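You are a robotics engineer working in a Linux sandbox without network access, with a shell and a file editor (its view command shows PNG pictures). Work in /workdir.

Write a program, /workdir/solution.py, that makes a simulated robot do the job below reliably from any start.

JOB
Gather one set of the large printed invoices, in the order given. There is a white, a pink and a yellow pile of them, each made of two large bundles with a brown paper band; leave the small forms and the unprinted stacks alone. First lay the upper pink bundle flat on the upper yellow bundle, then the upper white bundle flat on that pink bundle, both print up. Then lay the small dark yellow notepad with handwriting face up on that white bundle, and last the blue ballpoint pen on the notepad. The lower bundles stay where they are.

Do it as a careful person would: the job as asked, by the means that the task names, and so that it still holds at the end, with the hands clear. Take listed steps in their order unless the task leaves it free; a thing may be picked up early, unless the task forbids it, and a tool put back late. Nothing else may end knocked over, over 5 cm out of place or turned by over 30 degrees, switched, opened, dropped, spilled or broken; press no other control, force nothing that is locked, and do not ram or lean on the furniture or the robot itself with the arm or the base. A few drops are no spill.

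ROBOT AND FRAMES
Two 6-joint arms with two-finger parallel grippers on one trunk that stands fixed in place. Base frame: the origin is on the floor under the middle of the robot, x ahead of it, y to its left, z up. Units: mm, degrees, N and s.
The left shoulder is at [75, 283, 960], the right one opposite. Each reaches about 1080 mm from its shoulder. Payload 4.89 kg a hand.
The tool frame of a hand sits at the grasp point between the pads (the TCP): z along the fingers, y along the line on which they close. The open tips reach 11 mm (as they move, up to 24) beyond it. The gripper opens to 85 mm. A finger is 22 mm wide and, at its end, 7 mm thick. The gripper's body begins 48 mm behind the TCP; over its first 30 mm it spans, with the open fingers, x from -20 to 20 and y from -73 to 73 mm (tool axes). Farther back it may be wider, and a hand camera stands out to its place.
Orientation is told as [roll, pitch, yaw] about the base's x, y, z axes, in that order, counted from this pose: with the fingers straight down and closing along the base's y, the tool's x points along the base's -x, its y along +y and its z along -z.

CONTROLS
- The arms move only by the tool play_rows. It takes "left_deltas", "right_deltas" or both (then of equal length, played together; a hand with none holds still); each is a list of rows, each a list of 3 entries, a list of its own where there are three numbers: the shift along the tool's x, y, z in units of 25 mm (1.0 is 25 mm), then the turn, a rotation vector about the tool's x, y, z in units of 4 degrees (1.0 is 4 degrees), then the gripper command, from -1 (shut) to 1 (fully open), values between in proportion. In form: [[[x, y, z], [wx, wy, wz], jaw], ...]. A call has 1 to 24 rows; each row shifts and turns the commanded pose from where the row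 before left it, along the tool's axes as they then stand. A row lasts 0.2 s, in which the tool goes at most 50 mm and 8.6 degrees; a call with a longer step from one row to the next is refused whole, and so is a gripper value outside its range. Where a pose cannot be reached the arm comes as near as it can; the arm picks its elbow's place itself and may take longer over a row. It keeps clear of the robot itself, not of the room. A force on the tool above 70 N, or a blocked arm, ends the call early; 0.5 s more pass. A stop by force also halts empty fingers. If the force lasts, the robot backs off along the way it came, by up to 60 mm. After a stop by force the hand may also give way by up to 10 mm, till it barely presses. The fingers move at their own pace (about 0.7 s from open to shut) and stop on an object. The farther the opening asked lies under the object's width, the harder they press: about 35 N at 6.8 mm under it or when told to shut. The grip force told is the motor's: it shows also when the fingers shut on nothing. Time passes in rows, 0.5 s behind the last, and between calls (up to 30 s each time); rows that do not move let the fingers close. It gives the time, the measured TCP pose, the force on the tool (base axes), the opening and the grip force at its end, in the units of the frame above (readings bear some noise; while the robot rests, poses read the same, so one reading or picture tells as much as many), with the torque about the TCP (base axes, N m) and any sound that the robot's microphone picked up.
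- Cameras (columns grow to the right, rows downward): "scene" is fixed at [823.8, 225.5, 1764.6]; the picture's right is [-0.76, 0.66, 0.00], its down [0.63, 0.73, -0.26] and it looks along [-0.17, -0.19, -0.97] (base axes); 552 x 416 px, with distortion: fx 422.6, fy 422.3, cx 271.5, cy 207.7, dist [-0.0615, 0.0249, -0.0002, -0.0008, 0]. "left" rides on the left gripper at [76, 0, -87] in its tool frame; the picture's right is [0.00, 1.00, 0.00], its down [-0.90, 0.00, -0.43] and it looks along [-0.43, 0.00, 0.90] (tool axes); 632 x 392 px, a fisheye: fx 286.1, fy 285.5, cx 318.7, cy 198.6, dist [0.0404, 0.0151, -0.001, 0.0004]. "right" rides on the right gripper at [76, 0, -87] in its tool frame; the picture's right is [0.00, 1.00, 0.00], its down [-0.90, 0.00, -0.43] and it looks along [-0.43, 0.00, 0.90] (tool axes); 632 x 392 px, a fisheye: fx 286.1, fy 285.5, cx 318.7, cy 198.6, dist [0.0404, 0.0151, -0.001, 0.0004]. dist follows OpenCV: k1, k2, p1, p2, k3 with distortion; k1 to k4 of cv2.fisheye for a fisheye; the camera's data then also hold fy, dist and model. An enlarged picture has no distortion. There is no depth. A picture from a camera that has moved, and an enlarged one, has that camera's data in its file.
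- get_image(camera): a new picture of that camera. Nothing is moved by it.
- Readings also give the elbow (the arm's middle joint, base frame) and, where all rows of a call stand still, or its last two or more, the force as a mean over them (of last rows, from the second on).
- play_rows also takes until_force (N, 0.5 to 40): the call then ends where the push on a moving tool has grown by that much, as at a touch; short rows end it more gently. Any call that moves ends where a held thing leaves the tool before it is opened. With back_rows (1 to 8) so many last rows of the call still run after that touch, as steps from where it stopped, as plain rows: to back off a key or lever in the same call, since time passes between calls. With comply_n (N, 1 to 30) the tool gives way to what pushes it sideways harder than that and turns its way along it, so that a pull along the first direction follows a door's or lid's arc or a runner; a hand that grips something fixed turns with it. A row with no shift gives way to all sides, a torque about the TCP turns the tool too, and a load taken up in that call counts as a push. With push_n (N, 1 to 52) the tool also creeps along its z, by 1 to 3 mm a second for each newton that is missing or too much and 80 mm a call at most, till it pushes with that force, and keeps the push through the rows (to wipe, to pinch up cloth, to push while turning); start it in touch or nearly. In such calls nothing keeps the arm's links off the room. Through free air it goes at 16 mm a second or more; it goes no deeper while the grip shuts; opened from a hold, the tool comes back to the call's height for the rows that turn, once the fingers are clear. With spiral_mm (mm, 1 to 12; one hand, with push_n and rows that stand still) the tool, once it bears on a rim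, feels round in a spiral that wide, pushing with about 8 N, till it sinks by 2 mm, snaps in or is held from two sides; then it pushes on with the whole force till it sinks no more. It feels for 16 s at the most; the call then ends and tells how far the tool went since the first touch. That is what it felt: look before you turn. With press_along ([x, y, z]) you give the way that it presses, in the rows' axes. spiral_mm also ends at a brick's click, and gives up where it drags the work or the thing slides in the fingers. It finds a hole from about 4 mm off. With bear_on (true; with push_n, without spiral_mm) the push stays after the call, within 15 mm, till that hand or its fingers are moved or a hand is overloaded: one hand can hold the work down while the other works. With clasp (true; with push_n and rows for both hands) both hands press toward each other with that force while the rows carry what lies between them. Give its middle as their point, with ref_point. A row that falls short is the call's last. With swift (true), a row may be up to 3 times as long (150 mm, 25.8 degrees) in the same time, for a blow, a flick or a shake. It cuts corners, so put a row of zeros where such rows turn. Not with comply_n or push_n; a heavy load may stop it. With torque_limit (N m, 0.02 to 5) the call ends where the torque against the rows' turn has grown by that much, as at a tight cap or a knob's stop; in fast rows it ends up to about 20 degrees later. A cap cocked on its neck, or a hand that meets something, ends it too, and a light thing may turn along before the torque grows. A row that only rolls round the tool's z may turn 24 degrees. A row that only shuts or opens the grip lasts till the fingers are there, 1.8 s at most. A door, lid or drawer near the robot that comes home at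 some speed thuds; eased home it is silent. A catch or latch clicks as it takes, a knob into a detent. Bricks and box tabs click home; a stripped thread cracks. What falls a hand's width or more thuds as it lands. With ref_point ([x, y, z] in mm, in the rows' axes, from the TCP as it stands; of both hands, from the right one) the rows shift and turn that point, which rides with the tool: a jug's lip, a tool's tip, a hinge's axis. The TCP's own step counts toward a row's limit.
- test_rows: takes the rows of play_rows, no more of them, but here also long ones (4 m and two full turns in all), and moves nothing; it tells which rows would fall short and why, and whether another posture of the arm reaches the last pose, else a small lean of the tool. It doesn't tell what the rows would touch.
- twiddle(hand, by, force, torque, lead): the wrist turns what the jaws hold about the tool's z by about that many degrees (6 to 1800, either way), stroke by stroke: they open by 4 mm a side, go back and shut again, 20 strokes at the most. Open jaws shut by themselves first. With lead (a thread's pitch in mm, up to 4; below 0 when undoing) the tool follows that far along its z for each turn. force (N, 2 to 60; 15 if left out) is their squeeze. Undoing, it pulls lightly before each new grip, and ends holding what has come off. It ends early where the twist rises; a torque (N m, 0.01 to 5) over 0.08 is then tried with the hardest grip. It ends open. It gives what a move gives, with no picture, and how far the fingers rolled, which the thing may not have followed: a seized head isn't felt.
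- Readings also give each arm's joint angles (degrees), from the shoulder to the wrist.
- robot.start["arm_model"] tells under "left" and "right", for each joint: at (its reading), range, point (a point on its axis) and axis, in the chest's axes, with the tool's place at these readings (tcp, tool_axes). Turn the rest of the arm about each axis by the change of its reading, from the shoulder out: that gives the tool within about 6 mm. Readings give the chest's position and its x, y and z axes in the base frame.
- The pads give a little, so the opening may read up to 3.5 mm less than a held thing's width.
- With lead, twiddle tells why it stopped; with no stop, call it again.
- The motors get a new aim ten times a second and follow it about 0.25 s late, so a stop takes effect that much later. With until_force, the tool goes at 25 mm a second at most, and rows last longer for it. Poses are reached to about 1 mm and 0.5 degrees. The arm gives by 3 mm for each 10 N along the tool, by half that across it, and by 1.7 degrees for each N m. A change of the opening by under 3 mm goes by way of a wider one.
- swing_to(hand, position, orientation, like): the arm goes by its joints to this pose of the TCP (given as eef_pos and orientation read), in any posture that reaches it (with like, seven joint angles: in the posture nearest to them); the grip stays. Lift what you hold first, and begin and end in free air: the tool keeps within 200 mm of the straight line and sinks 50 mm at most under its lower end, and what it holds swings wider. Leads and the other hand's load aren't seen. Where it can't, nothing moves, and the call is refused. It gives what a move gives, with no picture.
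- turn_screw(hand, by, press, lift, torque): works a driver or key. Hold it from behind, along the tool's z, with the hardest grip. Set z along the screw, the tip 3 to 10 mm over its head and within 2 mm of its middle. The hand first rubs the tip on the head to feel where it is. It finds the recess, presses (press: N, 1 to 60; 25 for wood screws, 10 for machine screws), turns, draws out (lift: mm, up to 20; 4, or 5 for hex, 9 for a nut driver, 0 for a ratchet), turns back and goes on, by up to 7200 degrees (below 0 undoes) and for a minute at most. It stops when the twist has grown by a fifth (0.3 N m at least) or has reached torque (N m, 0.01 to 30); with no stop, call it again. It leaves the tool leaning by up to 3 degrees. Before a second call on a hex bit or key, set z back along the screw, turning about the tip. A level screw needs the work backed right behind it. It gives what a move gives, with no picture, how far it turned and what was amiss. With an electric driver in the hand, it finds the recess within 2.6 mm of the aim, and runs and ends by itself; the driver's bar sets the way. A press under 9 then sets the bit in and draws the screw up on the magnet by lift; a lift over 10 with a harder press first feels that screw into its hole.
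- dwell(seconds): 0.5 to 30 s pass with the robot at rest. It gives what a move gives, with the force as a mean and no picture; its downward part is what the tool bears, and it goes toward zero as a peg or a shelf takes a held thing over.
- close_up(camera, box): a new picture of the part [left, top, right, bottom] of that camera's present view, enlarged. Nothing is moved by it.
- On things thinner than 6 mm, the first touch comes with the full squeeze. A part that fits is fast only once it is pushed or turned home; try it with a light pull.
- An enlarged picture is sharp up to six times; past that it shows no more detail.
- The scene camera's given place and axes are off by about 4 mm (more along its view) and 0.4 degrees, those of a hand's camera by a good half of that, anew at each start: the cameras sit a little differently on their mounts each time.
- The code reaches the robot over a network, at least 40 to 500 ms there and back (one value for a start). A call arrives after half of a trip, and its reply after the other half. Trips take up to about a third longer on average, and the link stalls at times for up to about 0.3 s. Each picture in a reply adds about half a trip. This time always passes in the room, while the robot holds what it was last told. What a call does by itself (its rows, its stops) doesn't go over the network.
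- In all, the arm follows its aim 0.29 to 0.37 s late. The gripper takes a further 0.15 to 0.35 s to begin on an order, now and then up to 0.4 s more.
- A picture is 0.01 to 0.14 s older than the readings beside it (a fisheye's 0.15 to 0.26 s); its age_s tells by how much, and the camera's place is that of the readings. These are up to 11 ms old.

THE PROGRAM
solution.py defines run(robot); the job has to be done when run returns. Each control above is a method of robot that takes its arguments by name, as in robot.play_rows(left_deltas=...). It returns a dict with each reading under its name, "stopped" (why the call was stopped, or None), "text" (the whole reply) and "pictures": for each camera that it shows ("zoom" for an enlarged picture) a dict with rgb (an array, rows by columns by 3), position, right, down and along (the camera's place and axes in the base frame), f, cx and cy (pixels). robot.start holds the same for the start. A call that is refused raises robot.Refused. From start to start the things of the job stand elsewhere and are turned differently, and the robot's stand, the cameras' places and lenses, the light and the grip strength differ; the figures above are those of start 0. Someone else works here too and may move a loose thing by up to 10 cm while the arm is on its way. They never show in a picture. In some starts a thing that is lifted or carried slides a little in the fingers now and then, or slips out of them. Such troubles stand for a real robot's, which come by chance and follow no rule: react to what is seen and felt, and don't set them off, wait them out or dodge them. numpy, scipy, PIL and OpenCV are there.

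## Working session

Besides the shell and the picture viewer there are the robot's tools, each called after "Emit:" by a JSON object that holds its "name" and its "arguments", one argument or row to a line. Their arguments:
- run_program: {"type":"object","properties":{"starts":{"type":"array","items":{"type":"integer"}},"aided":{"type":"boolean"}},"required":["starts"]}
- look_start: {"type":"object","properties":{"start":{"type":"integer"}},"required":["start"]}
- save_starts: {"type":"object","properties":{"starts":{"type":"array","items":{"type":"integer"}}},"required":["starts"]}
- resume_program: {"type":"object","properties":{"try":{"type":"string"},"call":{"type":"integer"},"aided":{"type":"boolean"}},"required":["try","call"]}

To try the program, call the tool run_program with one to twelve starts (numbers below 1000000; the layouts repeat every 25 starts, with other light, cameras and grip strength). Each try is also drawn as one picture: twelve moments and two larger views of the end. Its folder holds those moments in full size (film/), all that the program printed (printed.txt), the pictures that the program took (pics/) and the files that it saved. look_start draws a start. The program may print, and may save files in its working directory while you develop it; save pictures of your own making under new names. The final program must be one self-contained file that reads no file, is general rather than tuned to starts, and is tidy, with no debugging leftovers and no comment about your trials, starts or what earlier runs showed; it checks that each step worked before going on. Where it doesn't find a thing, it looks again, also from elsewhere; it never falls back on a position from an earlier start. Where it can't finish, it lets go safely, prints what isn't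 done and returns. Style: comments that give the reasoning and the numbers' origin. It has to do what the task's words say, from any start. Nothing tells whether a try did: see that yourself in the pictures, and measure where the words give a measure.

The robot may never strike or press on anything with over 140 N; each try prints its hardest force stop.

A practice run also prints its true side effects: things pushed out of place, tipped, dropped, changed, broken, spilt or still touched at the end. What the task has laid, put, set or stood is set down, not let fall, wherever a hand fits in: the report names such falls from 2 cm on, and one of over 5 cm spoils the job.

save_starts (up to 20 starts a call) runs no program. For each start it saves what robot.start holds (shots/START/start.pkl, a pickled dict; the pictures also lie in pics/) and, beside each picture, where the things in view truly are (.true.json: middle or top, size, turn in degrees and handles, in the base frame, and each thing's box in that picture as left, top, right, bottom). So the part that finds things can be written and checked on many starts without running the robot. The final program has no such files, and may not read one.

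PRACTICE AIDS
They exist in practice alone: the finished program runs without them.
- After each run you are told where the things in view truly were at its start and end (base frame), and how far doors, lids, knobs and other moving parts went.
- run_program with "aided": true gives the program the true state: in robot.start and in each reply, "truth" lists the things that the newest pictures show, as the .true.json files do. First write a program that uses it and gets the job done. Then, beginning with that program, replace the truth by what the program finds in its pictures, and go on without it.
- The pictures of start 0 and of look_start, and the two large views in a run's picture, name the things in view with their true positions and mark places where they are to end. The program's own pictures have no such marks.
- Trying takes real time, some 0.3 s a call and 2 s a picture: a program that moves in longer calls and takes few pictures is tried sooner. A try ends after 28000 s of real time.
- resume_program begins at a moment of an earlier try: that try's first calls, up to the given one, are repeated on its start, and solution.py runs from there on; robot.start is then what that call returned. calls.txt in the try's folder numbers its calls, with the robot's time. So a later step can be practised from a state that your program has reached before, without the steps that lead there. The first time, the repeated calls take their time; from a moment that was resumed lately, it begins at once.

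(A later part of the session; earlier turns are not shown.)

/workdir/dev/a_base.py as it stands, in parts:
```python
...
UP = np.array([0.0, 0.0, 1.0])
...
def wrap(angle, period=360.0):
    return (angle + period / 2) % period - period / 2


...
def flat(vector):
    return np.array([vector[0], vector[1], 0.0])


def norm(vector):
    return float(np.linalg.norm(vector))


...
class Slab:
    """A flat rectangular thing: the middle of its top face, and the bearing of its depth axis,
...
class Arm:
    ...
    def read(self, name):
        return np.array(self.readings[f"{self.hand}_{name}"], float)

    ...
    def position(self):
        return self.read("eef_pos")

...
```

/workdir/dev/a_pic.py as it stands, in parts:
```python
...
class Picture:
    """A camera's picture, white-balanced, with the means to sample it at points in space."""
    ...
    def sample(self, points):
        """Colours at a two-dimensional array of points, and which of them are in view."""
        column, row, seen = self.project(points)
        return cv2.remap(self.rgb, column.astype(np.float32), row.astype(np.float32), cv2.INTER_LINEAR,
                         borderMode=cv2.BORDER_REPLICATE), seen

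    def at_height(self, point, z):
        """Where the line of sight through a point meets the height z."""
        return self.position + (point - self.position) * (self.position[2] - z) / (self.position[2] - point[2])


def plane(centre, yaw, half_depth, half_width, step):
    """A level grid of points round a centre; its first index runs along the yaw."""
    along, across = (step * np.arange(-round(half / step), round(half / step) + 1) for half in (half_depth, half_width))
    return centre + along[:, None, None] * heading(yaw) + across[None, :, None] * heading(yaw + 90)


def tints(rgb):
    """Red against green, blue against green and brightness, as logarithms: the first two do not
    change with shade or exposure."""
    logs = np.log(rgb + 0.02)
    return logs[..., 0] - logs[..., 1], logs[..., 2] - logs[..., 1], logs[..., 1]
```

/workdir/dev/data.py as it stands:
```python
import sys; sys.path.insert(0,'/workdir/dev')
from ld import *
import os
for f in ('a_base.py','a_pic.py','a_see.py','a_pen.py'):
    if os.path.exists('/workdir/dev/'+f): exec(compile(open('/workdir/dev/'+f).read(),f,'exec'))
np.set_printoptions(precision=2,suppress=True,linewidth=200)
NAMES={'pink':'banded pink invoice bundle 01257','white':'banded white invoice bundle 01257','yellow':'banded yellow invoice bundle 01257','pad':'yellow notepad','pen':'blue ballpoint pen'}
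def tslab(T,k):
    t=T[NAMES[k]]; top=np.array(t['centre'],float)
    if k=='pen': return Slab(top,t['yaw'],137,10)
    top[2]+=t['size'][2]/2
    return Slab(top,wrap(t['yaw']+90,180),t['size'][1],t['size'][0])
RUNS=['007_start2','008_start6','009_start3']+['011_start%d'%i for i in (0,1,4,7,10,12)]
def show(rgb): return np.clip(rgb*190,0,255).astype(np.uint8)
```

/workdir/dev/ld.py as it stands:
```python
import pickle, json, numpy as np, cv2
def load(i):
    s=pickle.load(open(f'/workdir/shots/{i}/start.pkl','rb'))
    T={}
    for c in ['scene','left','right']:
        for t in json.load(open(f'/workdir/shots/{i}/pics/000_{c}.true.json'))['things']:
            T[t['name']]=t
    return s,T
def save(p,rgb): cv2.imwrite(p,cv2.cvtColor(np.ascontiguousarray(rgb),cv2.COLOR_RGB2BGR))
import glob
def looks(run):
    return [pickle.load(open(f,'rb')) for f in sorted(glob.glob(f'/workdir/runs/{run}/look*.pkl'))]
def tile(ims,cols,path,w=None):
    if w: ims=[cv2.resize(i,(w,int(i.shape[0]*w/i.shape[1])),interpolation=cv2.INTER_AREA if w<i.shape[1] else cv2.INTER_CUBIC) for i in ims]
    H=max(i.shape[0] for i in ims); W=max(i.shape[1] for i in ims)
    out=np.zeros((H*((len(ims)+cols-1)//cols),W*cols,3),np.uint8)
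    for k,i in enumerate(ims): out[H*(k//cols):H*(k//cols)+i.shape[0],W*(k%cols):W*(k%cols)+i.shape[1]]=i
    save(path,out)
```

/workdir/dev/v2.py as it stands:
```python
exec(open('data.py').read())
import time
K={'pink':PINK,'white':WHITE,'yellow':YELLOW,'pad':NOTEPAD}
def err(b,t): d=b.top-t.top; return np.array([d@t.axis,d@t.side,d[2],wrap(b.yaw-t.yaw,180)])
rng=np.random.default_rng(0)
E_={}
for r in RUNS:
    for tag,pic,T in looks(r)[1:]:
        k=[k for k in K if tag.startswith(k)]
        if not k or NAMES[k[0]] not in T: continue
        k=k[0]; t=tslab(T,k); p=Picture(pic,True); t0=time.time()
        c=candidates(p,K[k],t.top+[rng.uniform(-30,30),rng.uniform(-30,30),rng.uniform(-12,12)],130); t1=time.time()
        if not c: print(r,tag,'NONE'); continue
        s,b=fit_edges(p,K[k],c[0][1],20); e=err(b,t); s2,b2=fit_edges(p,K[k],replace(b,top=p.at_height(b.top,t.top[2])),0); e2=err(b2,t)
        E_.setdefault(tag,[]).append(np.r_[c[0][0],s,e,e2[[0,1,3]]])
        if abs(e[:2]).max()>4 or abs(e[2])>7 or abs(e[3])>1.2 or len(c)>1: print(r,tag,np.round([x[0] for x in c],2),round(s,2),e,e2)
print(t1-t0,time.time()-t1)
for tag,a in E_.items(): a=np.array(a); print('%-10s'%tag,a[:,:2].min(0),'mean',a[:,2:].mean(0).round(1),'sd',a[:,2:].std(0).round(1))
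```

View /workdir/dev/v.png

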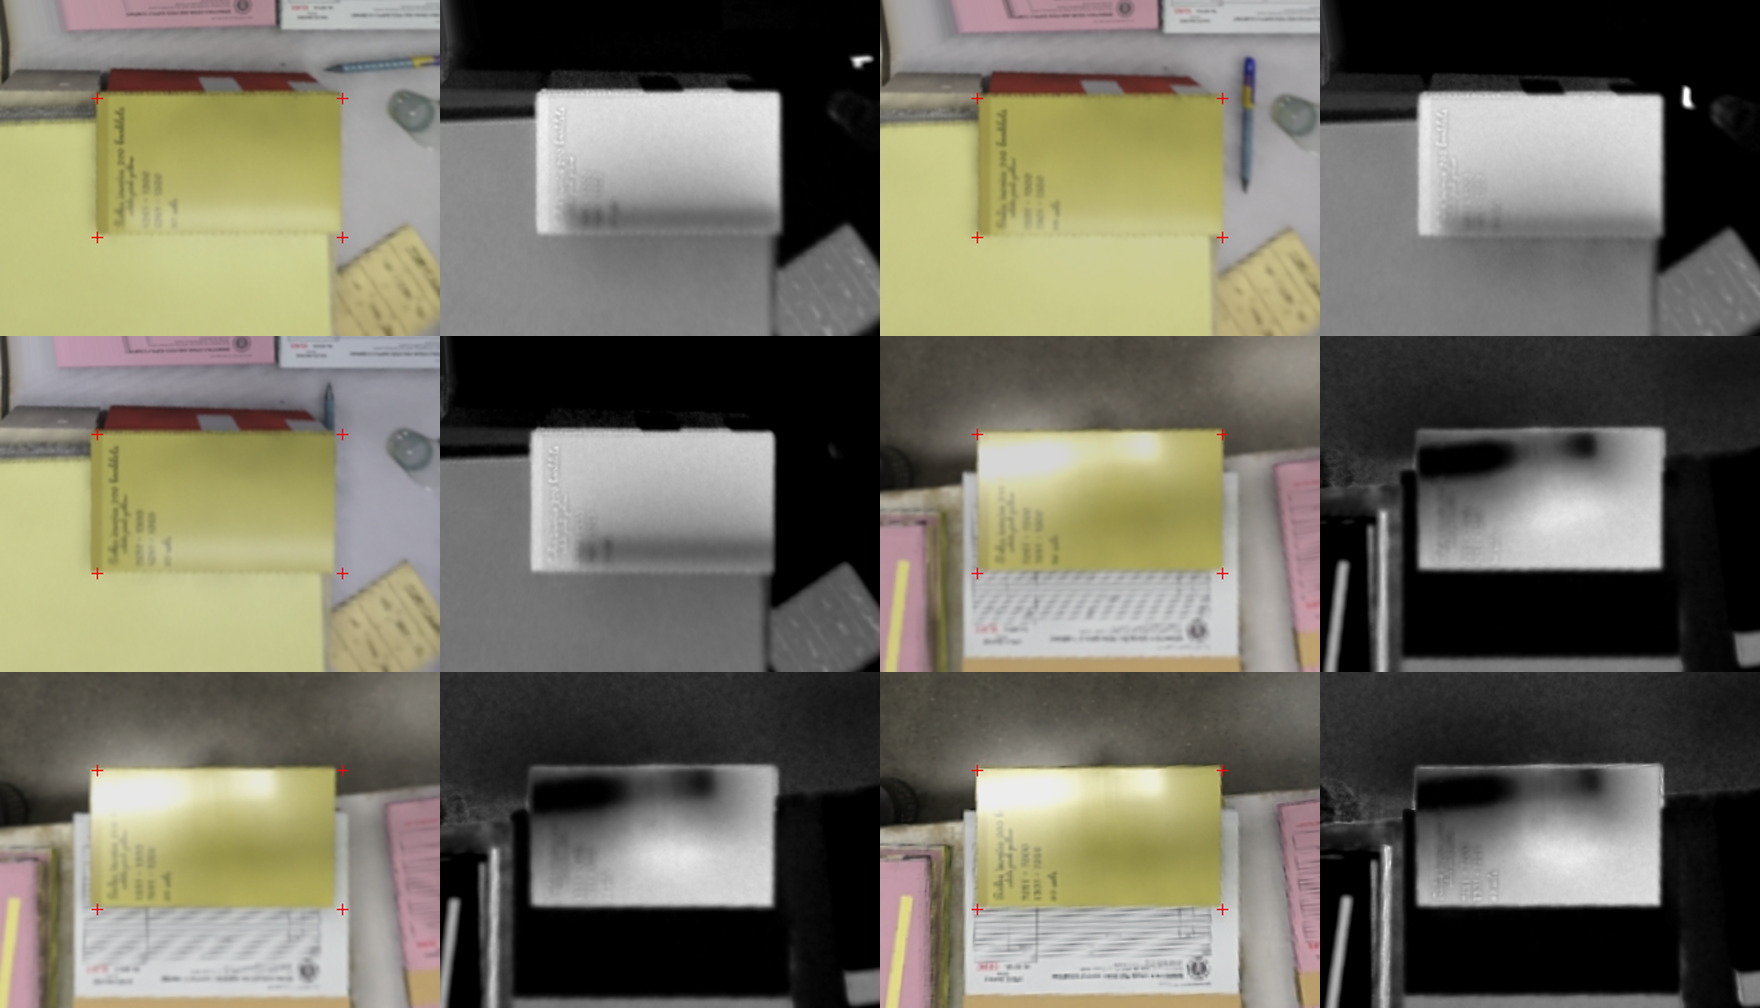

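```bash
cd /workdir/dev && cat > a_see.py <<'E'


# ---------------------------------------------------------------- finding flat things

@dataclass(frozen=True)
class Kind:
    """What a flat thing is like. The tint is (red, least blue, most blue), as tints() gives them."""
    name: str
    tint: tuple
    depth: float
    width: float
    thickness: float = 0.0
    banded: bool = False


# Letter-size paper is 216 x 279; band and ragged edges make a bundle 3 mm wider. The band is
# 30 mm wide and its middle lies 19 mm off the bundle's. Glare pales the glossy notepad a lot.
PINK = Kind("pink bundle", (0.21, 0.03, 0.14), 279, 219, 11.5, True)
WHITE = Kind("white bundle", (-0.01, -0.03, 0.08), 279, 219, 11.5, True)
YELLOW = Kind("yellow bundle", (0.01, -0.55, -0.33), 279, 219, 11.5, True)
NOTEPAD = Kind("notepad", (0.03, -0.75, -0.25), 108, 190, 6.0)
BLANK_STACK = Kind("blank stack", (0.0, -0.45, -0.22), 216, 279)
BAND_TINT, BAND_WIDTH, BAND_OFFSET = (0.15, -0.42, -0.28), 30.0, 19.0


def likeness(colours, tint):
    """1 for bright paper of that tint, falling to 0 well before the next kind of paper."""
    red, blue, light = colours
    miss = ((red - tint[0]) / 0.08) ** 4 + ((blue - np.clip(blue, tint[1], tint[2])) / 0.12) ** 2
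    return np.exp(-np.minimum(miss, 20)) * np.clip(3 * light + 3.0, 0, 1)


def box_mean(image, step, depth, width, along=0.0, across=0.0):
    """At each grid point, the mean over a box whose middle lies that far off it."""
    size = np.maximum(1, np.round([width / step, depth / step])).astype(int)
    shift = -np.array([across, along]) / step - 0.5 * (1 - size % 2)
    mean = cv2.blur(image.astype(np.float32), tuple(size))
    return np.maximum(cv2.warpAffine(mean, np.c_[np.eye(2), shift], image.shape[1::-1]), 0)


def match_bundle(colours, seen, kind, step):
    """How well a brown band with paper of the kind's tint on both sides fits at each point."""
    band, paper = likeness(colours, BAND_TINT) * seen, likeness(colours, kind.tint) * seen
    parts = [box_mean(band, step, BAND_WIDTH - 10, kind.width / 2, 0, side * kind.width / 4) for side in (-1, 1)]
    parts += [box_mean(paper, step, 70, kind.width / 2, end * 58, side * kind.width / 4)
              for end in (-1, 1) for side in (-1, 1)]
    return np.prod(parts, axis=0) ** (1 / 3)


def match_plain(colours, seen, kind, step):
    """How well a yellow rectangle that is yellower than all round it fits at each point."""
    paper = likeness(colours, kind.tint) * seen
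    yellow = paper * np.clip(-colours[1], 0, 0.7)
    parts = []
    for way in (-1, 1):
        ends = [box_mean(yellow, step, 12, kind.width - 24, way * (kind.depth / 2 + off)) for off in (-10, 10)]
        sides = [box_mean(yellow, step, kind.depth - 24, 12, 0, way * (kind.width / 2 + off)) for off in (-10, 10)]
        parts += [np.clip((inner - outer) / 0.2 + 0.2, 0.01, 1) for inner, outer in (ends, sides)]
    return np.prod(parts, axis=0) ** (1 / 3) * box_mean(paper, step, kind.depth, kind.width)


def candidates(picture, kind, centre, radius, step=4.0):
    """Rough poses of things of the kind within the radius of a point at about their height,
    each with how well it matches, the best first."""
    found = []
    for yaw in range(-90, 90, 6):
        points = plane(centre, yaw, radius + 160, radius + 160, step)
        rgb, seen = picture.sample(points)
        score = (match_bundle if kind.banded else match_plain)(tints(rgb), seen, kind, step)
        peaks = (score == cv2.dilate(score, np.ones((15, 15)))) & (score > 0.4)
        found += [(value, Slab(point, yaw, kind.depth, kind.width))
                  for value, point in zip(score[peaks], points[peaks]) if norm(point - centre) < radius]
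    kept = []
    for value, slab in sorted(found, key=lambda pair: -pair[0]):
        if all(norm(slab.top - other.top) > 70 for _, other in kept):
            kept.append((value, slab))
    return kept


def edge_profiles(picture, kind, slab, step):
    """Along the slab's depth and then along its width: how much of an edge runs across it at each
    place, with the thing's own colour behind that edge, and with it before that edge. Each 12 mm
    of edge counts 1 at most, so a faint edge along a whole side outweighs a strong one along a
    part of it."""
    rgb, seen = picture.sample(plane(slab.top, slab.yaw, slab.depth / 2 + 48, slab.width / 2 + 48, step))
    colours = tints(rgb)
    own = np.maximum(likeness(colours, kind.tint), kind.banded * likeness(colours, BAND_TINT))
    # Print and shade change the brightness only, so it counts less than the tints.
    layers = np.dstack([3 * colours[0], 2 * colours[1], 0.7 * colours[2], (0.25 + 0.75 * own) * seen])
    profiles, inset, trim = [], round(5 / step), round(58 / step)
    for image in (layers, layers.transpose(1, 0, 2)):
        smooth = cv2.blur(np.ascontiguousarray(image[:, trim:-trim], np.float32), (round(12 / step), 1))
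        slope = ndimage.gaussian_filter1d(smooth[..., :3], 1.5 / step, axis=0, order=1) / step
        change = np.linalg.norm(slope, axis=-1)
        profiles.append([(change / (change + 0.06) * np.roll(smooth[..., 3], way * inset, axis=0)).mean(axis=1)
                         for way in (-1, 1)])
    return profiles


def fit_edges(picture, kind, guess, height_doubt, step=1.5):
    """Shift, turn and scale the outline onto the picture's edges. The scale gives the height.
    Returns the mean strength of the edges found, and the slab."""
    heights = guess.top[2] + np.linspace(-height_doubt, height_doubt, 1 + 2 * int(height_doubt))
    scales = (picture.position[2] - guess.top[2]) / (picture.position[2] - heights)
    shifts = np.arange(-36, 36.1, 0.5)

    def pair(profiles, size, middle=0.0):
        """Strength of two edges that far apart, by height and by shift."""
        places = [(shifts + scales[:, None] * (middle + way * size / 2)) / step for way in (-1, 1)]
        grid = np.arange(len(profiles[0])) - (len(profiles[0]) - 1) / 2
        return sum(np.interp(place, grid, profile) for place, profile in zip(places, profiles))

    def fit_at(yaw):
        slab = replace(guess, yaw=yaw)
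        ends, sides = edge_profiles(picture, kind, slab, step)
        along, across = pair(ends, kind.depth), pair(sides, kind.width)
        if kind.banded:
            along += np.maximum(pair(ends, BAND_WIDTH, BAND_OFFSET), pair(ends, BAND_WIDTH, -BAND_OFFSET))
        totals = along.max(axis=1) + across.max(axis=1)
        best = totals.argmax()
        top = slab.top + slab.axis * shifts[along[best].argmax()] + slab.side * shifts[across[best].argmax()]
        return totals[best] / (6 if kind.banded else 4), replace(slab, top=picture.at_height(top, heights[best]))

    best = (0.0, guess)
    for reach, stride in ((6 if kind.banded else 15, 1.5), (0.9, 0.3)):
        best = max((fit_at(best[1].yaw + off) for off in np.arange(-reach, reach + 0.1, stride)),
                   key=lambda pair: pair[0])
    return best
E
sed -i 's/ or len(c)>1: print/ or (len(c)>1 and c[1][0]>0.6): print/; s/abs(e\[:2\]).max()>4/abs(e[:2]).max()>6/' v2.py; time python v2.py
```

```text
008_start6 pad [0.99 0.61 0.42] 0.69 [-2.35 -2.53  0.89  0.  ] [-2.04 -3.11  0.    0.  ]
009_start3 pad [1.   0.63 0.42] 0.71 [-1.43 -0.87  0.86  0.  ] [-1.04 -1.46  0.    0.  ]
009_start3 padjut [0.99 0.62] 0.7 [-1.63 -0.97  1.07 -0.3 ] [-1.2  -1.59  0.   -0.3 ]
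011_start0 pad [0.73 0.59 0.54 0.51] 0.62 [-6.34 -1.16 -0.81  0.3 ] [-6.87 -0.87  0.    0.3 ]
011_start0 padjut [1.   0.67 0.52] 0.68 [-4.41 -1.58  0.8  -0.3 ] [-3.94 -0.89  0.   -0.3 ]
011_start1 pad [0.86 0.61 0.45] 0.61 [-2.8   0.06  1.31 -0.3 ] [-1.96  0.89  0.   -0.3 ]
011_start1 padjut [0.96 0.6  0.44 0.43 0.42] 0.66 [-2.56  0.16  0.62  0.3 ] [-2.18  0.82  0.    0.3 ]
011_start4 pad [1.   0.63 0.41] 0.7 [-2.24 -0.05  3.67  0.  ] [-0.2   0.11  0.    0.  ]
011_start4 padjut [1.   0.61] 0.7 [-2.32 -0.57  3.68  0.3 ] [-0.45 -0.43  0.    0.  ]
011_start7 white [0.99] 0.51 [ 1.31 -6.37 -1.07  0.  ] [ 0.89 -6.63  0.    0.  ]
011_start7 whitehome [1.] 0.51 [-1.65 -6.1  -1.27  0.6 ] [-2.04 -6.12  0.    0.3 ]
011_start7 pad [0.83 0.73 0.53 0.48] 0.64 [-1.35 -5.38 -0.27 -0.3 ] [-1.53 -4.94  0.   -0.3 ]
011_start10 pad [0.99 0.65 0.61] 0.67 [0.97 2.55 0.51 0.3 ] [1.26 2.99 0.   0.3 ]
011_start10 padjut [0.99 0.6  0.5  0.41] 0.67 [ 2.66  1.97 -0.92  0.3 ] [2.17 1.57 0.   0.3 ]
011_start12 pad [1.   0.64] 0.68 [-3.6  -1.44  0.72  0.3 ] [-3.21 -1.82  0.    0.3 ]
0.12104916572570801 0.40174007415771484
yellow     [0.91 0.51] mean [-1.4 -0.8  1.6  0.3 -1.  -0.8  0.3] sd [1.9 2.  1.5 0.5 1.9 2.1 0.5]
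pink       [0.91 0.57] mean [-0.7 -1.2  1.8  0.5 -0.4 -1.1  0.5] sd [2.  2.  1.2 0.3 1.9 2.  0.3]
pinkjut    [0.92 0.5 ] mean [-0.4 -1.2 -1.8  0.  -0.6 -1.2  0. ] sd [2.  2.  1.3 0.4 1.8 2.  0.4]
pinkset    [0.9 0.6] mean [-1.1 -1.   0.6 -0.  -0.8 -1.  -0. ] sd [2.1 1.9 1.7 0.2 1.9 1.9 0.2]
pinkhome   [0.79 0.46] mean [-1.4 -1.   0.9 -0.  -1.  -0.9 -0. ] sd [2.  2.2 2.1 0.2 1.7 2.3 0.2]
white      [0.98 0.49] mean [-0.  -2.8 -0.8  0.4 -0.2 -2.9  0.4] sd [1.7 2.1 0.8 0.2 1.6 2.1 0.2]
whitejut   [0.97 0.46] mean [ 0.5 -2.6 -2.6  0.2 -0.1 -2.7  0.1] sd [2.2 2.2 2.2 0.3 1.9 2.2 0.4]
whiteset   [0.96 0.57] mean [-0.8 -1.7 -0.5  0.2 -0.7 -1.7  0.2] sd [1.9 2.  0.9 0.2 2.  2.  0.2]
whitehome  [0.93 0.49] mean [-1.3 -1.9  0.4  0.2 -1.  -2.1  0.2] sd [1.8 2.3 1.7 0.4 1.8 2.4 0.3]
pad        [0.73 0.61] mean [-2.4 -1.1  0.9  0.  -1.9 -1.   0. ] sd [2.  2.1 1.2 0.2 2.2 2.3 0.2]
padjut     [0.9  0.64] mean [-2.2 -1.5  1.1  0.1 -1.7 -1.4  0.1] sd [2.  2.1 1.2 0.3 1.8 2.  0.2]
padset     [0.83 0.62] mean [-2.4 -1.2  0.5 -0.1 -2.4 -1.  -0.1] sd [1.7 2.3 2.  0.4 1.6 2.3 0.3]
padhome    [0.97 0.72] mean [-1.9 -1.  -1.6  0.1 -2.8 -0.8 -0. ] sd [2.2 2.  1.4 0.4 1.8 2.3 0.5]
real	1m18.642s
user	1m18.599s
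sys	0m0.140s
```

```bash
cd /workdir/dev && cat > v3.py <<'E'
exec(open('data.py').read())
import time
K={'pink':PINK,'white':WHITE,'yellow':YELLOW,'pad':NOTEPAD}
def err(b,t): d=b.top-t.top; return np.array([d@t.axis,d@t.side,d[2],wrap(b.yaw-t.yaw,180)])
E_={}
for i in range(int(sys.argv[1]),40,2):
    s,T=load(i); p=Picture(s['pictures']['scene'],False)
    for k in K:
        t=tslab(T,k); t0=time.time()
        c=candidates(p,K[k],np.array([750,0,800.]),650,5.); t1=time.time()
        res=[(v,*fit_edges(p,K[k],b,60)) for v,b in c[:4]]
        good=[norm(flat(b.top-t.top))<30 for v,s_,b in res]
        if res and good[0]: E_.setdefault(k,[]).append(np.r_[res[0][:2],err(res[0][2],t)])
        if not res or not good[0] or (len(res)>1 and res[1][0]*res[1][1]>0.6*res[0][0]*res[0][1]):
            print(i,k,[(g,round(float(v),2),round(s_,2),b.top.round().tolist()) for g,(v,s_,b) in zip(good,res)])
print(t1-t0)
for tag,a in E_.items(): a=np.array(a); print('%-10s'%tag,len(a),a[:,:2].min(0),np.median(a[:,:2],0),'mean',a[:,2:].mean(0).round(1),'sd',a[:,2:].std(0).round(1),abs(a[:,2:]).max(0).round(1))
E
(python v3.py 0 > o0.txt & python v3.py 1 > o1.txt; wait); cat o0.txt o1.txt
```

```text
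8 pad [(True, 1.0, np.float64(0.61), [976.0, 40.0, 860.0]), (False, 0.77, np.float64(0.48), [824.0, -291.0, 795.0]), (False, 0.68, np.float64(0.27), [980.0, 558.0, 860.0]), (False, 0.66, np.float64(0.28), [666.0, -269.0, 825.0])]
16 pad [(True, 0.93, np.float64(0.56), [979.0, 46.0, 860.0]), (False, 0.74, np.float64(0.56), [833.0, -255.0, 800.0]), (False, 0.73, np.float64(0.31), [692.0, -232.0, 853.0]), (False, 0.55, np.float64(0.35), [1035.0, -107.0, 741.0])]
18 yellow []
18 pad [(True, 1.0, np.float64(0.61), [915.0, 111.0, 860.0]), (False, 0.81, np.float64(0.53), [784.0, -201.0, 764.0]), (False, 0.64, np.float64(0.47), [589.0, -171.0, 824.0]), (False, 0.6, np.float64(0.27), [985.0, -8.0, 764.0])]
20 pad [(False, 0.7, np.float64(0.3), [634.0, -192.0, 838.0]), (False, 0.69, np.float64(0.53), [782.0, -196.0, 795.0]), (True, 0.68, np.float64(0.41), [928.0, 106.0, 860.0]), (False, 0.63, np.float64(0.26), [977.0, -68.0, 743.0])]
32 pad [(True, 1.0, np.float64(0.61), [967.0, -7.0, 860.0]), (False, 0.75, np.float64(0.57), [820.0, -311.0, 800.0]), (False, 0.7, np.float64(0.34), [662.0, -297.0, 829.0]), (False, 0.57, np.float64(0.41), [1024.0, -148.0, 773.0])]
36 pad [(True, 0.92, np.float64(0.56), [973.0, 42.0, 857.0]), (False, 0.71, np.float64(0.55), [829.0, -259.0, 800.0]), (False, 0.67, np.float64(0.3), [687.0, -237.0, 860.0]), (False, 0.58, np.float64(0.36), [1027.0, -111.0, 741.0])]
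1.0286180973052979
pink       20 [0.89 0.53] [0.93 0.62] mean [ 1.6  0.3 13.2  0.4] sd [5.2 6.6 5.9 0.4] [11.1 13.  23.5  0.8]
white      20 [0.73 0.47] [0.98 0.57] mean [ 0.6 -2.7  6.6  0.3] sd [4.8 6.1 4.7 0.3] [ 9.9 14.1 13.   0.9]
yellow     19 [0.63 0.43] [0.97 0.59] mean [ 2.6  3.5 15.2  0.4] sd [5.1 5.9 7.3 0.4] [ 9.7 13.3 26.5  1. ]
pad        19 [0.92 0.54] [1.   0.61] mean [-1.3 -1.  13.6  0.1] sd [5.3 6.7 2.1 0.3] [10.5 11.6 15.   0.6]
3 pad [(True, 1.0, np.float64(0.67), [916.0, 93.0, 860.0]), (False, 0.88, np.float64(0.49), [771.0, -235.0, 789.0]), (False, 0.85, np.float64(0.42), [904.0, 588.0, 860.0]), (False, 0.64, np.float64(0.32), [615.0, -205.0, 860.0])]
11 pad [(True, 1.0, np.float64(0.58), [976.0, 49.0, 858.0]), (False, 0.69, np.float64(0.54), [831.0, -253.0, 800.0]), (False, 0.65, np.float64(0.29), [691.0, -230.0, 860.0]), (False, 0.57, np.float64(0.34), [1038.0, -100.0, 740.0])]
13 pad [(True, 1.0, np.float64(0.64), [923.0, 87.0, 860.0]), (False, 0.85, np.float64(0.52), [774.0, -242.0, 785.0]), (False, 0.68, np.float64(0.32), [630.0, -206.0, 860.0]), (False, 0.61, np.float64(0.3), [932.0, -9.0, 825.0])]
15 pad [(True, 1.0, np.float64(0.6), [974.0, 92.0, 860.0]), (False, 0.83, np.float64(0.51), [825.0, -240.0, 791.0]), (False, 0.67, np.float64(0.31), [664.0, -200.0, 825.0]), (False, 0.61, np.float64(0.25), [985.0, -10.0, 860.0])]
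17 pad [(True, 0.98, np.float64(0.57), [921.0, -4.0, 860.0]), (False, 0.69, np.float64(0.52), [776.0, -306.0, 800.0]), (False, 0.63, np.float64(0.28), [628.0, -300.0, 860.0]), (False, 0.51, np.float64(0.23), [940.0, -128.0, 745.0])]
21 pad [(True, 1.0, np.float64(0.62), [921.0, 50.0, 855.0]), (False, 0.99, np.float64(0.46), [918.0, 571.0, 860.0]), (False, 0.9, np.float64(0.48), [604.0, -238.0, 800.0]), (False, 0.7, np.float64(0.51), [776.0, -257.0, 784.0])]
25 pad [(True, 1.0, np.float64(0.57), [929.0, 52.0, 860.0]), (False, 0.66, np.float64(0.52), [784.0, -250.0, 800.0]), (False, 0.63, np.float64(0.28), [631.0, -246.0, 853.0]), (False, 0.6, np.float64(0.33), [967.0, 92.0, 763.0])]
27 yellow []
31 pink []
31 white [(False, 0.67, np.float64(0.19), [607.0, -330.0, 764.0])]
31 yellow []
31 pad []
33 pad [(True, 1.0, np.float64(0.61), [965.0, 48.0, 860.0]), (False, 0.72, np.float64(0.53), [817.0, -284.0, 791.0]), (False, 0.64, np.float64(0.27), [686.0, -268.0, 857.0]), (False, 0.53, np.float64(0.34), [1023.0, -89.0, 773.0])]
35 pad [(False, 0.77, np.float64(0.34), [997.0, 148.0, 744.0]), (False, 0.71, np.float64(0.56), [833.0, -205.0, 800.0]), (False, 0.64, np.float64(0.3), [693.0, -201.0, 860.0]), (False, 0.48, np.float64(0.21), [1086.0, -1.0, 824.0])]
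37 pad [(True, 1.0, np.float64(0.63), [913.0, -3.0, 859.0]), (False, 0.98, np.float64(0.49), [643.0, -286.0, 860.0]), (False, 0.71, np.float64(0.55), [765.0, -308.0, 781.0]), (False, 0.61, np.float64(0.4), [980.0, -152.0, 742.0])]
39 pad [(True, 1.0, np.float64(0.64), [925.0, 53.0, 860.0]), (False, 0.84, np.float64(0.5), [663.0, -266.0, 740.0]), (False, 0.78, np.float64(0.33), [935.0, 625.0, 745.0]), (False, 0.65, np.float64(0.48), [795.0, -262.0, 764.0])]
1.0339417457580566
pink       19 [0.86 0.52] [0.94 0.6 ] mean [ 1.7 -3.2 12.9  0.5] sd [6.7 4.1 6.7 0.4] [14.5 11.1 27.5  0.8]
white      19 [0.81 0.49] [0.97 0.56] mean [ 0.5 -4.3  4.6  0.4] sd [7.2 3.6 4.1 0.3] [14.4 10.4 12.   0.9]
yellow     18 [0.55 0.47] [0.96 0.6 ] mean [ 3.5  1.8 17.2  0.4] sd [6.3 4.5 5.9 0.4] [12.6 12.3 30.5  0.9]
pad        18 [0.77 0.46] [1.   0.62] mean [-2.  -3.4 14.2  0.3] sd [6.5 5.3 1.7 0.3] [15.3 13.9 15.   0.6]
```

```bash
cd /workdir/dev && cat > v4.py <<'E'
exec(open('data.py').read())
ims=[]
for r in RUNS:
  for tag,pic,T in looks(r):
    if tag not in('pad','padjut'): continue
    t=tslab(T,'pad'); p=Picture(pic,True)
    c=candidates(p,BLANK_STACK,t.top-UP*6,170)
    t0=[tslab(l[2],'pad') for l in looks(r) if l[0]=='pad'][0]
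    res=[(v,*fit_edges(p,BLANK_STACK,b,0)) for v,b in c[:3]]
    print(r,tag,[(round(float(v),2),round(s,2),(b.front-t0.front).round(1).tolist(),round(b.yaw,1)) for v,s,b in res])
    if tag=='pad' and len(ims)<4:
        rgb,seen=p.sample(plane(t.top+[60,-40,-6],0,190,220,1.)); ims.append(show(rgb*(0.5+0.5*seen[...,None])))
tile(ims,4,'v.png')
E
python v4.py
```

```text
008_start6 pad [(0.74, np.float64(0.41), [21.5, -57.0, -6.0], np.float64(1.2))]
008_start6 padjut [(0.66, np.float64(0.41), [21.1, -55.7, -6.0], np.float64(0.9))]
009_start3 pad [(0.62, np.float64(0.43), [23.2, -55.3, -6.0], np.float64(1.2))]
009_start3 padjut [(0.66, np.float64(0.45), [22.6, -54.8, -6.0], np.float64(1.2))]
011_start0 pad [(0.87, np.float64(0.44), [20.9, -52.3, -6.0], np.float64(0.9))]
011_start0 padjut [(0.85, np.float64(0.45), [20.8, -54.1, -6.0], np.float64(1.2))]
011_start1 pad [(0.82, np.float64(0.44), [20.5, -52.8, -6.0], np.float64(1.2))]
011_start1 padjut [(0.85, np.float64(0.45), [20.7, -51.0, -6.0], np.float64(0.9))]
011_start4 pad [(0.78, np.float64(0.44), [24.5, -54.3, -6.0], np.float64(1.2))]
011_start4 padjut [(0.77, np.float64(0.45), [24.0, -54.3, -6.0], np.float64(1.2))]
011_start7 pad [(0.92, np.float64(0.44), [20.5, -57.7, -6.0], np.float64(0.9))]
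011_start7 padjut [(0.92, np.float64(0.45), [21.0, -57.2, -6.0], np.float64(0.9))]
011_start10 pad [(0.68, np.float64(0.38), [24.6, -50.8, -6.0], np.float64(1.2))]
011_start10 padjut [(0.76, np.float64(0.41), [25.1, -51.8, -6.0], np.float64(1.2))]
011_start12 pad [(0.8, np.float64(0.45), [20.0, -56.1, -6.0], np.float64(1.5))]
011_start12 padjut [(0.8, np.float64(0.47), [19.6, -56.0, -6.0], np.float64(1.8))]
```

View /workdir/dev/v.png

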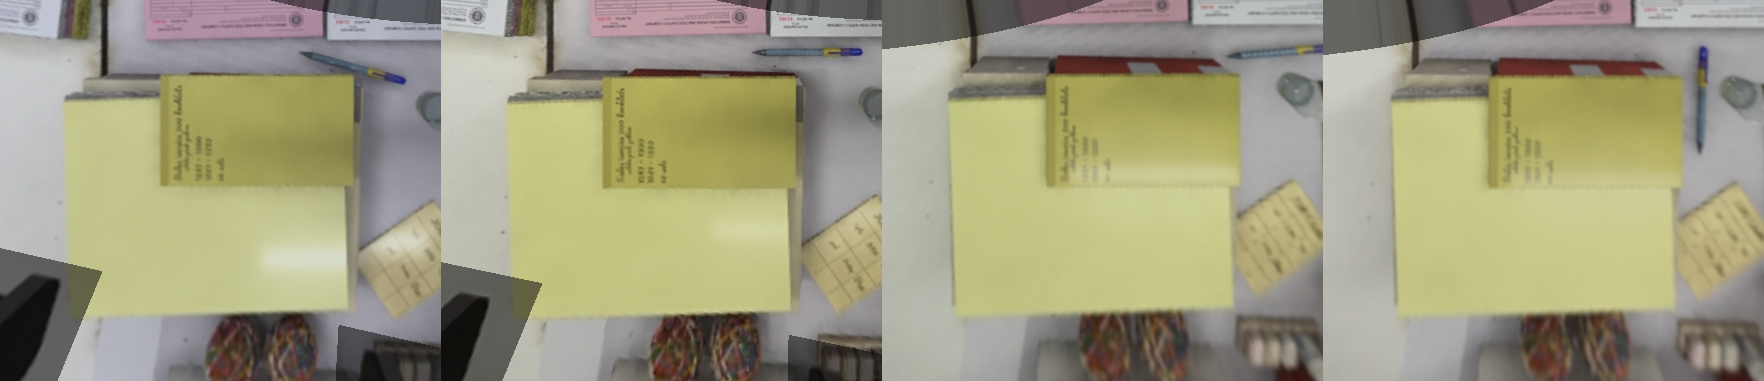

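```bash
cd /workdir/dev && cat > v5.py <<'E'
exec(open('data.py').read())
ims=[]
for r in RUNS[2:]:
  for tag,pic,T in looks(r):
    if tag!='pen': continue
    t=tslab(T,'pen'); p=Picture(pic,True)
    rgb,seen=p.sample(plane(t.top,t.yaw+90,45,100,0.42)); im=show(rgb*(0.5+0.5*seen[...,None]))
    h,w=im.shape[:2]
    for x in (-68.5,0,68.5): cv2.drawMarker(im,(int(w/2+x/0.42),h//2),(255,0,0),cv2.MARKER_CROSS,8)
    ims.append(im)
  print(r,T[NAMES['pen']] if NAMES['pen'] in T else None)
tile(ims,4,'v.png')
E
python v5.py
```

```text
009_start3 {'name': 'blue ballpoint pen', 'centre': [687.0, -214.0, 817.0], 'size': [137.0, 10.0, 12.0], 'yaw': -37.0, 'tilt': 0, 'foot_top_z': [812.0, 823.0]}
011_start0 {'name': 'blue ballpoint pen', 'centre': [686.0, -263.0, 817.0], 'size': [137.0, 10.0, 12.0], 'yaw': -39.0, 'tilt': 0, 'foot_top_z': [812.0, 823.0]}
011_start1 {'name': 'blue ballpoint pen', 'centre': [688.0, -263.0, 817.0], 'size': [137.0, 10.0, 12.0], 'yaw': -39.0, 'tilt': 0, 'foot_top_z': [812.0, 823.0]}
011_start4 {'name': 'blue ballpoint pen', 'centre': [688.0, -312.0, 817.0], 'size': [137.0, 10.0, 12.0], 'yaw': -41.0, 'tilt': 0, 'foot_top_z': [812.0, 823.0]}
011_start7 {'name': 'blue ballpoint pen', 'centre': [975.0, 134.0, 766.0], 'size': [137.0, 10.0, 12.0], 'yaw': -180.0, 'tilt': 0, 'foot_top_z': [760.0, 772.0]}
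011_start10 {'name': 'blue ballpoint pen', 'centre': [923.0, 212.0, 766.0], 'size': [137.0, 10.0, 12.0], 'yaw': -106.0, 'tilt': 0, 'foot_top_z': [760.0, 772.0]}
011_start12 {'name': 'blue ballpoint pen', 'centre': [873.0, 113.0, 766.0], 'size': [137.0, 10.0, 12.0], 'yaw': -105.0, 'tilt': 0, 'foot_top_z': [760.0, 772.0]}
```

View /workdir/dev/v.png

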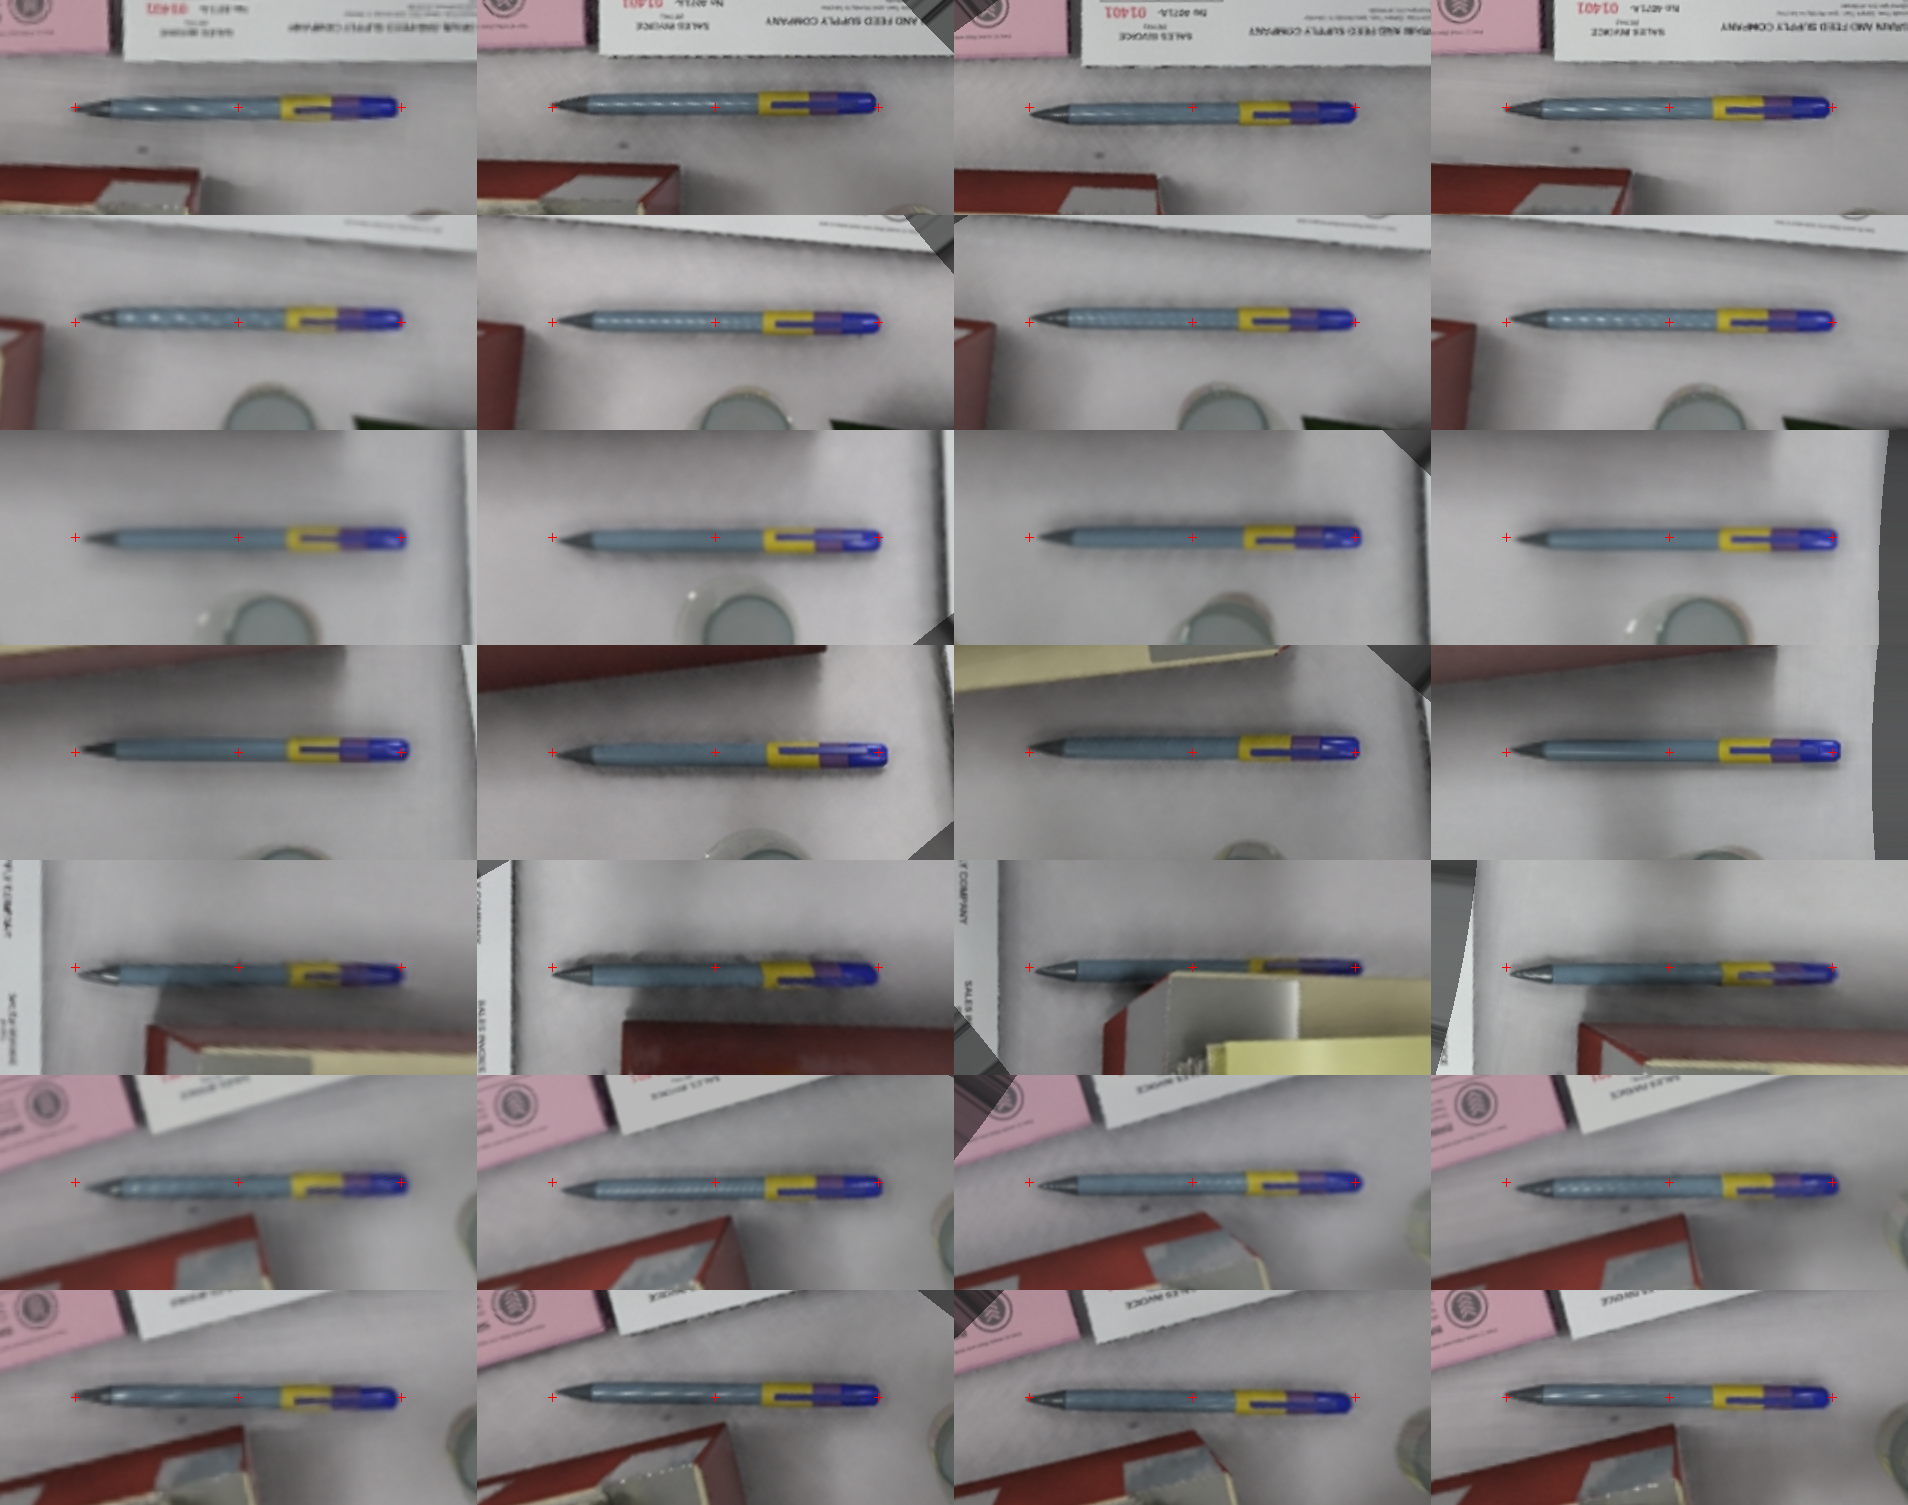

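```bash
cd /workdir/dev && cat > a_pen.py <<'E'


# ---------------------------------------------------------------- the pen and the room round it

PEN_LENGTH, PEN_WIDTH = 137.0, 10.0


def pen_poses(picture, centre, yaws, radius, step):
    """For each yaw the best place for the pen, with how well it matches. From its middle, the
    pale blue barrel runs from -52 to 19 mm and the deep blue end from 41 to 68; each part must
    be bluer than the ground on both sides of it."""
    for yaw in yaws:
        points = plane(centre, yaw, radius + 70, radius + 20, step)
        rgb, seen = picture.sample(points)
        red, blue, _ = tints(rgb)
        blueness = np.where(seen, np.maximum(blue - red + 0.1, 0), 0)
        score = 1.0
        for along, length, contrast in ((-35, 34, 0.3), (0, 34, 0.3), (55, 26, 1.0)):
            strips = [box_mean(blueness, step, length, 8, along, across) for across in (0, -12, 12)]
            score = score * np.maximum(strips[0] - np.maximum(strips[1], strips[2]), 0) / contrast
        best = np.unravel_index(score.argmax(), score.shape)
        yield score[best] ** (1 / 3), Slab(points[best], yaw, PEN_LENGTH, PEN_WIDTH)


def find_pen(picture, centre, radius):
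    """The pen within the radius of a point at the height of its axis, or None."""
    _, pen = max(pen_poses(picture, centre, range(-180, 180, 5), radius, 2.5), key=lambda pair: pair[0])
    score, pen = max(pen_poses(picture, pen.top, pen.yaw + np.arange(-6, 6.1), 8, 0.7), key=lambda pair: pair[0])
    return score, pen
E
cat > v6.py <<'E'
exec(open('data.py').read())
import time
def err(b,t): d=b.top-t.top; return np.array([d@t.axis,d@t.side,wrap(b.yaw-t.yaw,180)])
if sys.argv[1]=='h':
  for r in RUNS[2:]:
    out=[]
    for tag,pic,T in looks(r):
        if tag not in('pen','pen close','end'): continue
        t=tslab(T,'pen'); p=Picture(pic,True); t0=time.time()
        s,b=find_pen(p,t.top+[40,-30,0],200); out.append('%s %.2f %s'%(tag,s,err(b,t).round(1)))
    print(r,*out,sep=' | ')
  print(time.time()-t0)
else:
  out=[]
  for i in range(40):
    s,T=load(i); p=Picture(s['pictures']['scene'],False); t=tslab(T,'pen'); t0=time.time()
    s,b=find_pen(p,np.array([800,0,766.]),550); out.append('%d: %.2f %s'%(i,s,err(b,t).round().astype(int)))
  print(*out,time.time()-t0,sep=' | ')
E
(python v6.py h > o0.txt 2>&1 & python v6.py s > o1.txt 2>&1; wait); cat o0.txt o1.txt
```

```text
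009_start3 | pen 0.78 [1.4 0.  0. ] | pen 0.79 [ 0.7 -1.8  0. ] | pen 0.82 [-0.7  2.5  0. ] | pen 0.81 [0.7 0.7 0. ] | pen close 0.72 [-40.7  -2.5   0. ] | end 0.92 [ 0.7 -1.6  0. ]
011_start0 | pen 0.71 [-0.9 -1.4  0. ] | pen 0.77 [-0.9 -0.3 -1. ] | pen 0.78 [ 0.1 -1.7 -1. ] | pen 0.77 [-0.9 -1.  -1. ] | pen close 0.78 [-0.5  0.4  0. ] | end 0.87 [-0.1  0.2  0. ]
011_start1 | pen 0.72 [-1.4  0.7  0. ] | pen 0.75 [-1.2  1.7  0. ] | pen 0.81 [-2.5 -0.1  0. ] | pen 0.80 [-2.5  0.6  0. ] | pen close 0.74 [-43.3   1.    0. ] | end 0.88 [-0.8  0.2  0. ]
011_start4 | pen 0.83 [-2.3 -1.1  0. ] | pen 0.86 [-3.6  1.4  0. ] | pen 0.85 [-1.2 -1.9  0. ] | pen 0.86 [-2.9 -0.7  0. ] | pen close 0.83 [-41.6  -0.4  -1. ] | end 0.97 [-2.6 -0.5  0. ]
011_start7 | pen 0.72 [-1.8  3.2  0. ] | pen 0.86 [-0.7  3.2  0. ] | pen 0.47 [-2.5  0.   1. ] | pen 0.74 [-2.5  2.5  0. ] | pen close 0.64 [-5.   2.5  0. ] | end 0.01 [123.1 286.9   4. ]
011_start10 | pen 0.72 [-3.2  1.3  0. ] | pen 0.74 [-2.1  2.8  1. ] | pen 0.77 [-3.9  0.6  1. ] | pen 0.76 [-3.2  2.   1. ] | pen close 0.60 [-5.7 -0.5  0. ] | end 0.03 [277.2 -12.9 -72. ]
011_start12 | pen 0.76 [ 1.1 -0.4 -1. ] | pen 0.77 [-0.7 -1.8 -1. ] | pen 0.82 [ 1.1  1.4 -1. ] | pen 0.80 [ 0.4 -0.4 -1. ] | pen close 0.65 [-2.5  3.2 -1. ] | end 0.02 [287.6 -53.6 -74. ]
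0.611321210861206
0: 0.18 [-223 -546  -68] | 1: 0.08 [-907 -332   51] | 2: 0.60 [10 -2  0] | 3: 0.54 [ 1 -3  0] | 4: 0.63 [4 6 0] | 5: 0.44 [ 3 -5  1] | 6: 0.57 [ 6 -2  0] | 7: 0.47 [-4 -6  0] | 8: 0.41 [ 4  2 -1] | 9: 0.51 [-11   1   0] | 10: 0.52 [-6 -4  1] | 11: 0.20 [-12   0  -3] | 12: 0.06 [-232 -800  -76] | 13: 0.39 [ 835 -407   15] | 14: 0.14 [-190 -691  -63] | 15: 0.18 [ 487 -601   42] | 16: 0.02 [-198 -792  -80] | 17: 0.38 [ 6 -4 -1] | 18: 0.58 [-11  -4   0] | 19: 0.64 [ 736 -130   24] | 20: 0.35 [-48  -1   1] | 21: 0.14 [-290 -655  -84] | 22: 0.63 [-2  3  1] | 23: 0.43 [-2  9 -1] | 24: 0.52 [-12   5   0] | 25: 0.59 [ 0  4 -1] | 26: 0.56 [1 1 0] | 27: 0.62 [-1 -4  0] | 28: 0.35 [-7 -4 -3] | 29: 0.48 [-15   6   0] | 30: 0.30 [-684 -837   87] | 31: 0.24 [ 952 -364   10] | 32: 0.52 [12  4  0] | 33: 0.64 [ -1 -14   0] | 34: 0.16 [672 665 -14] | 35: 0.23 [ 704 -491   75] | 36: 0.14 [ -58 -793  -55] | 37: 0.14 [-172 -587  -43] | 38: 0.56 [ 0 -6  0] | 39: 0.99 [ 709 -199    4] | 3.111025094985962
```

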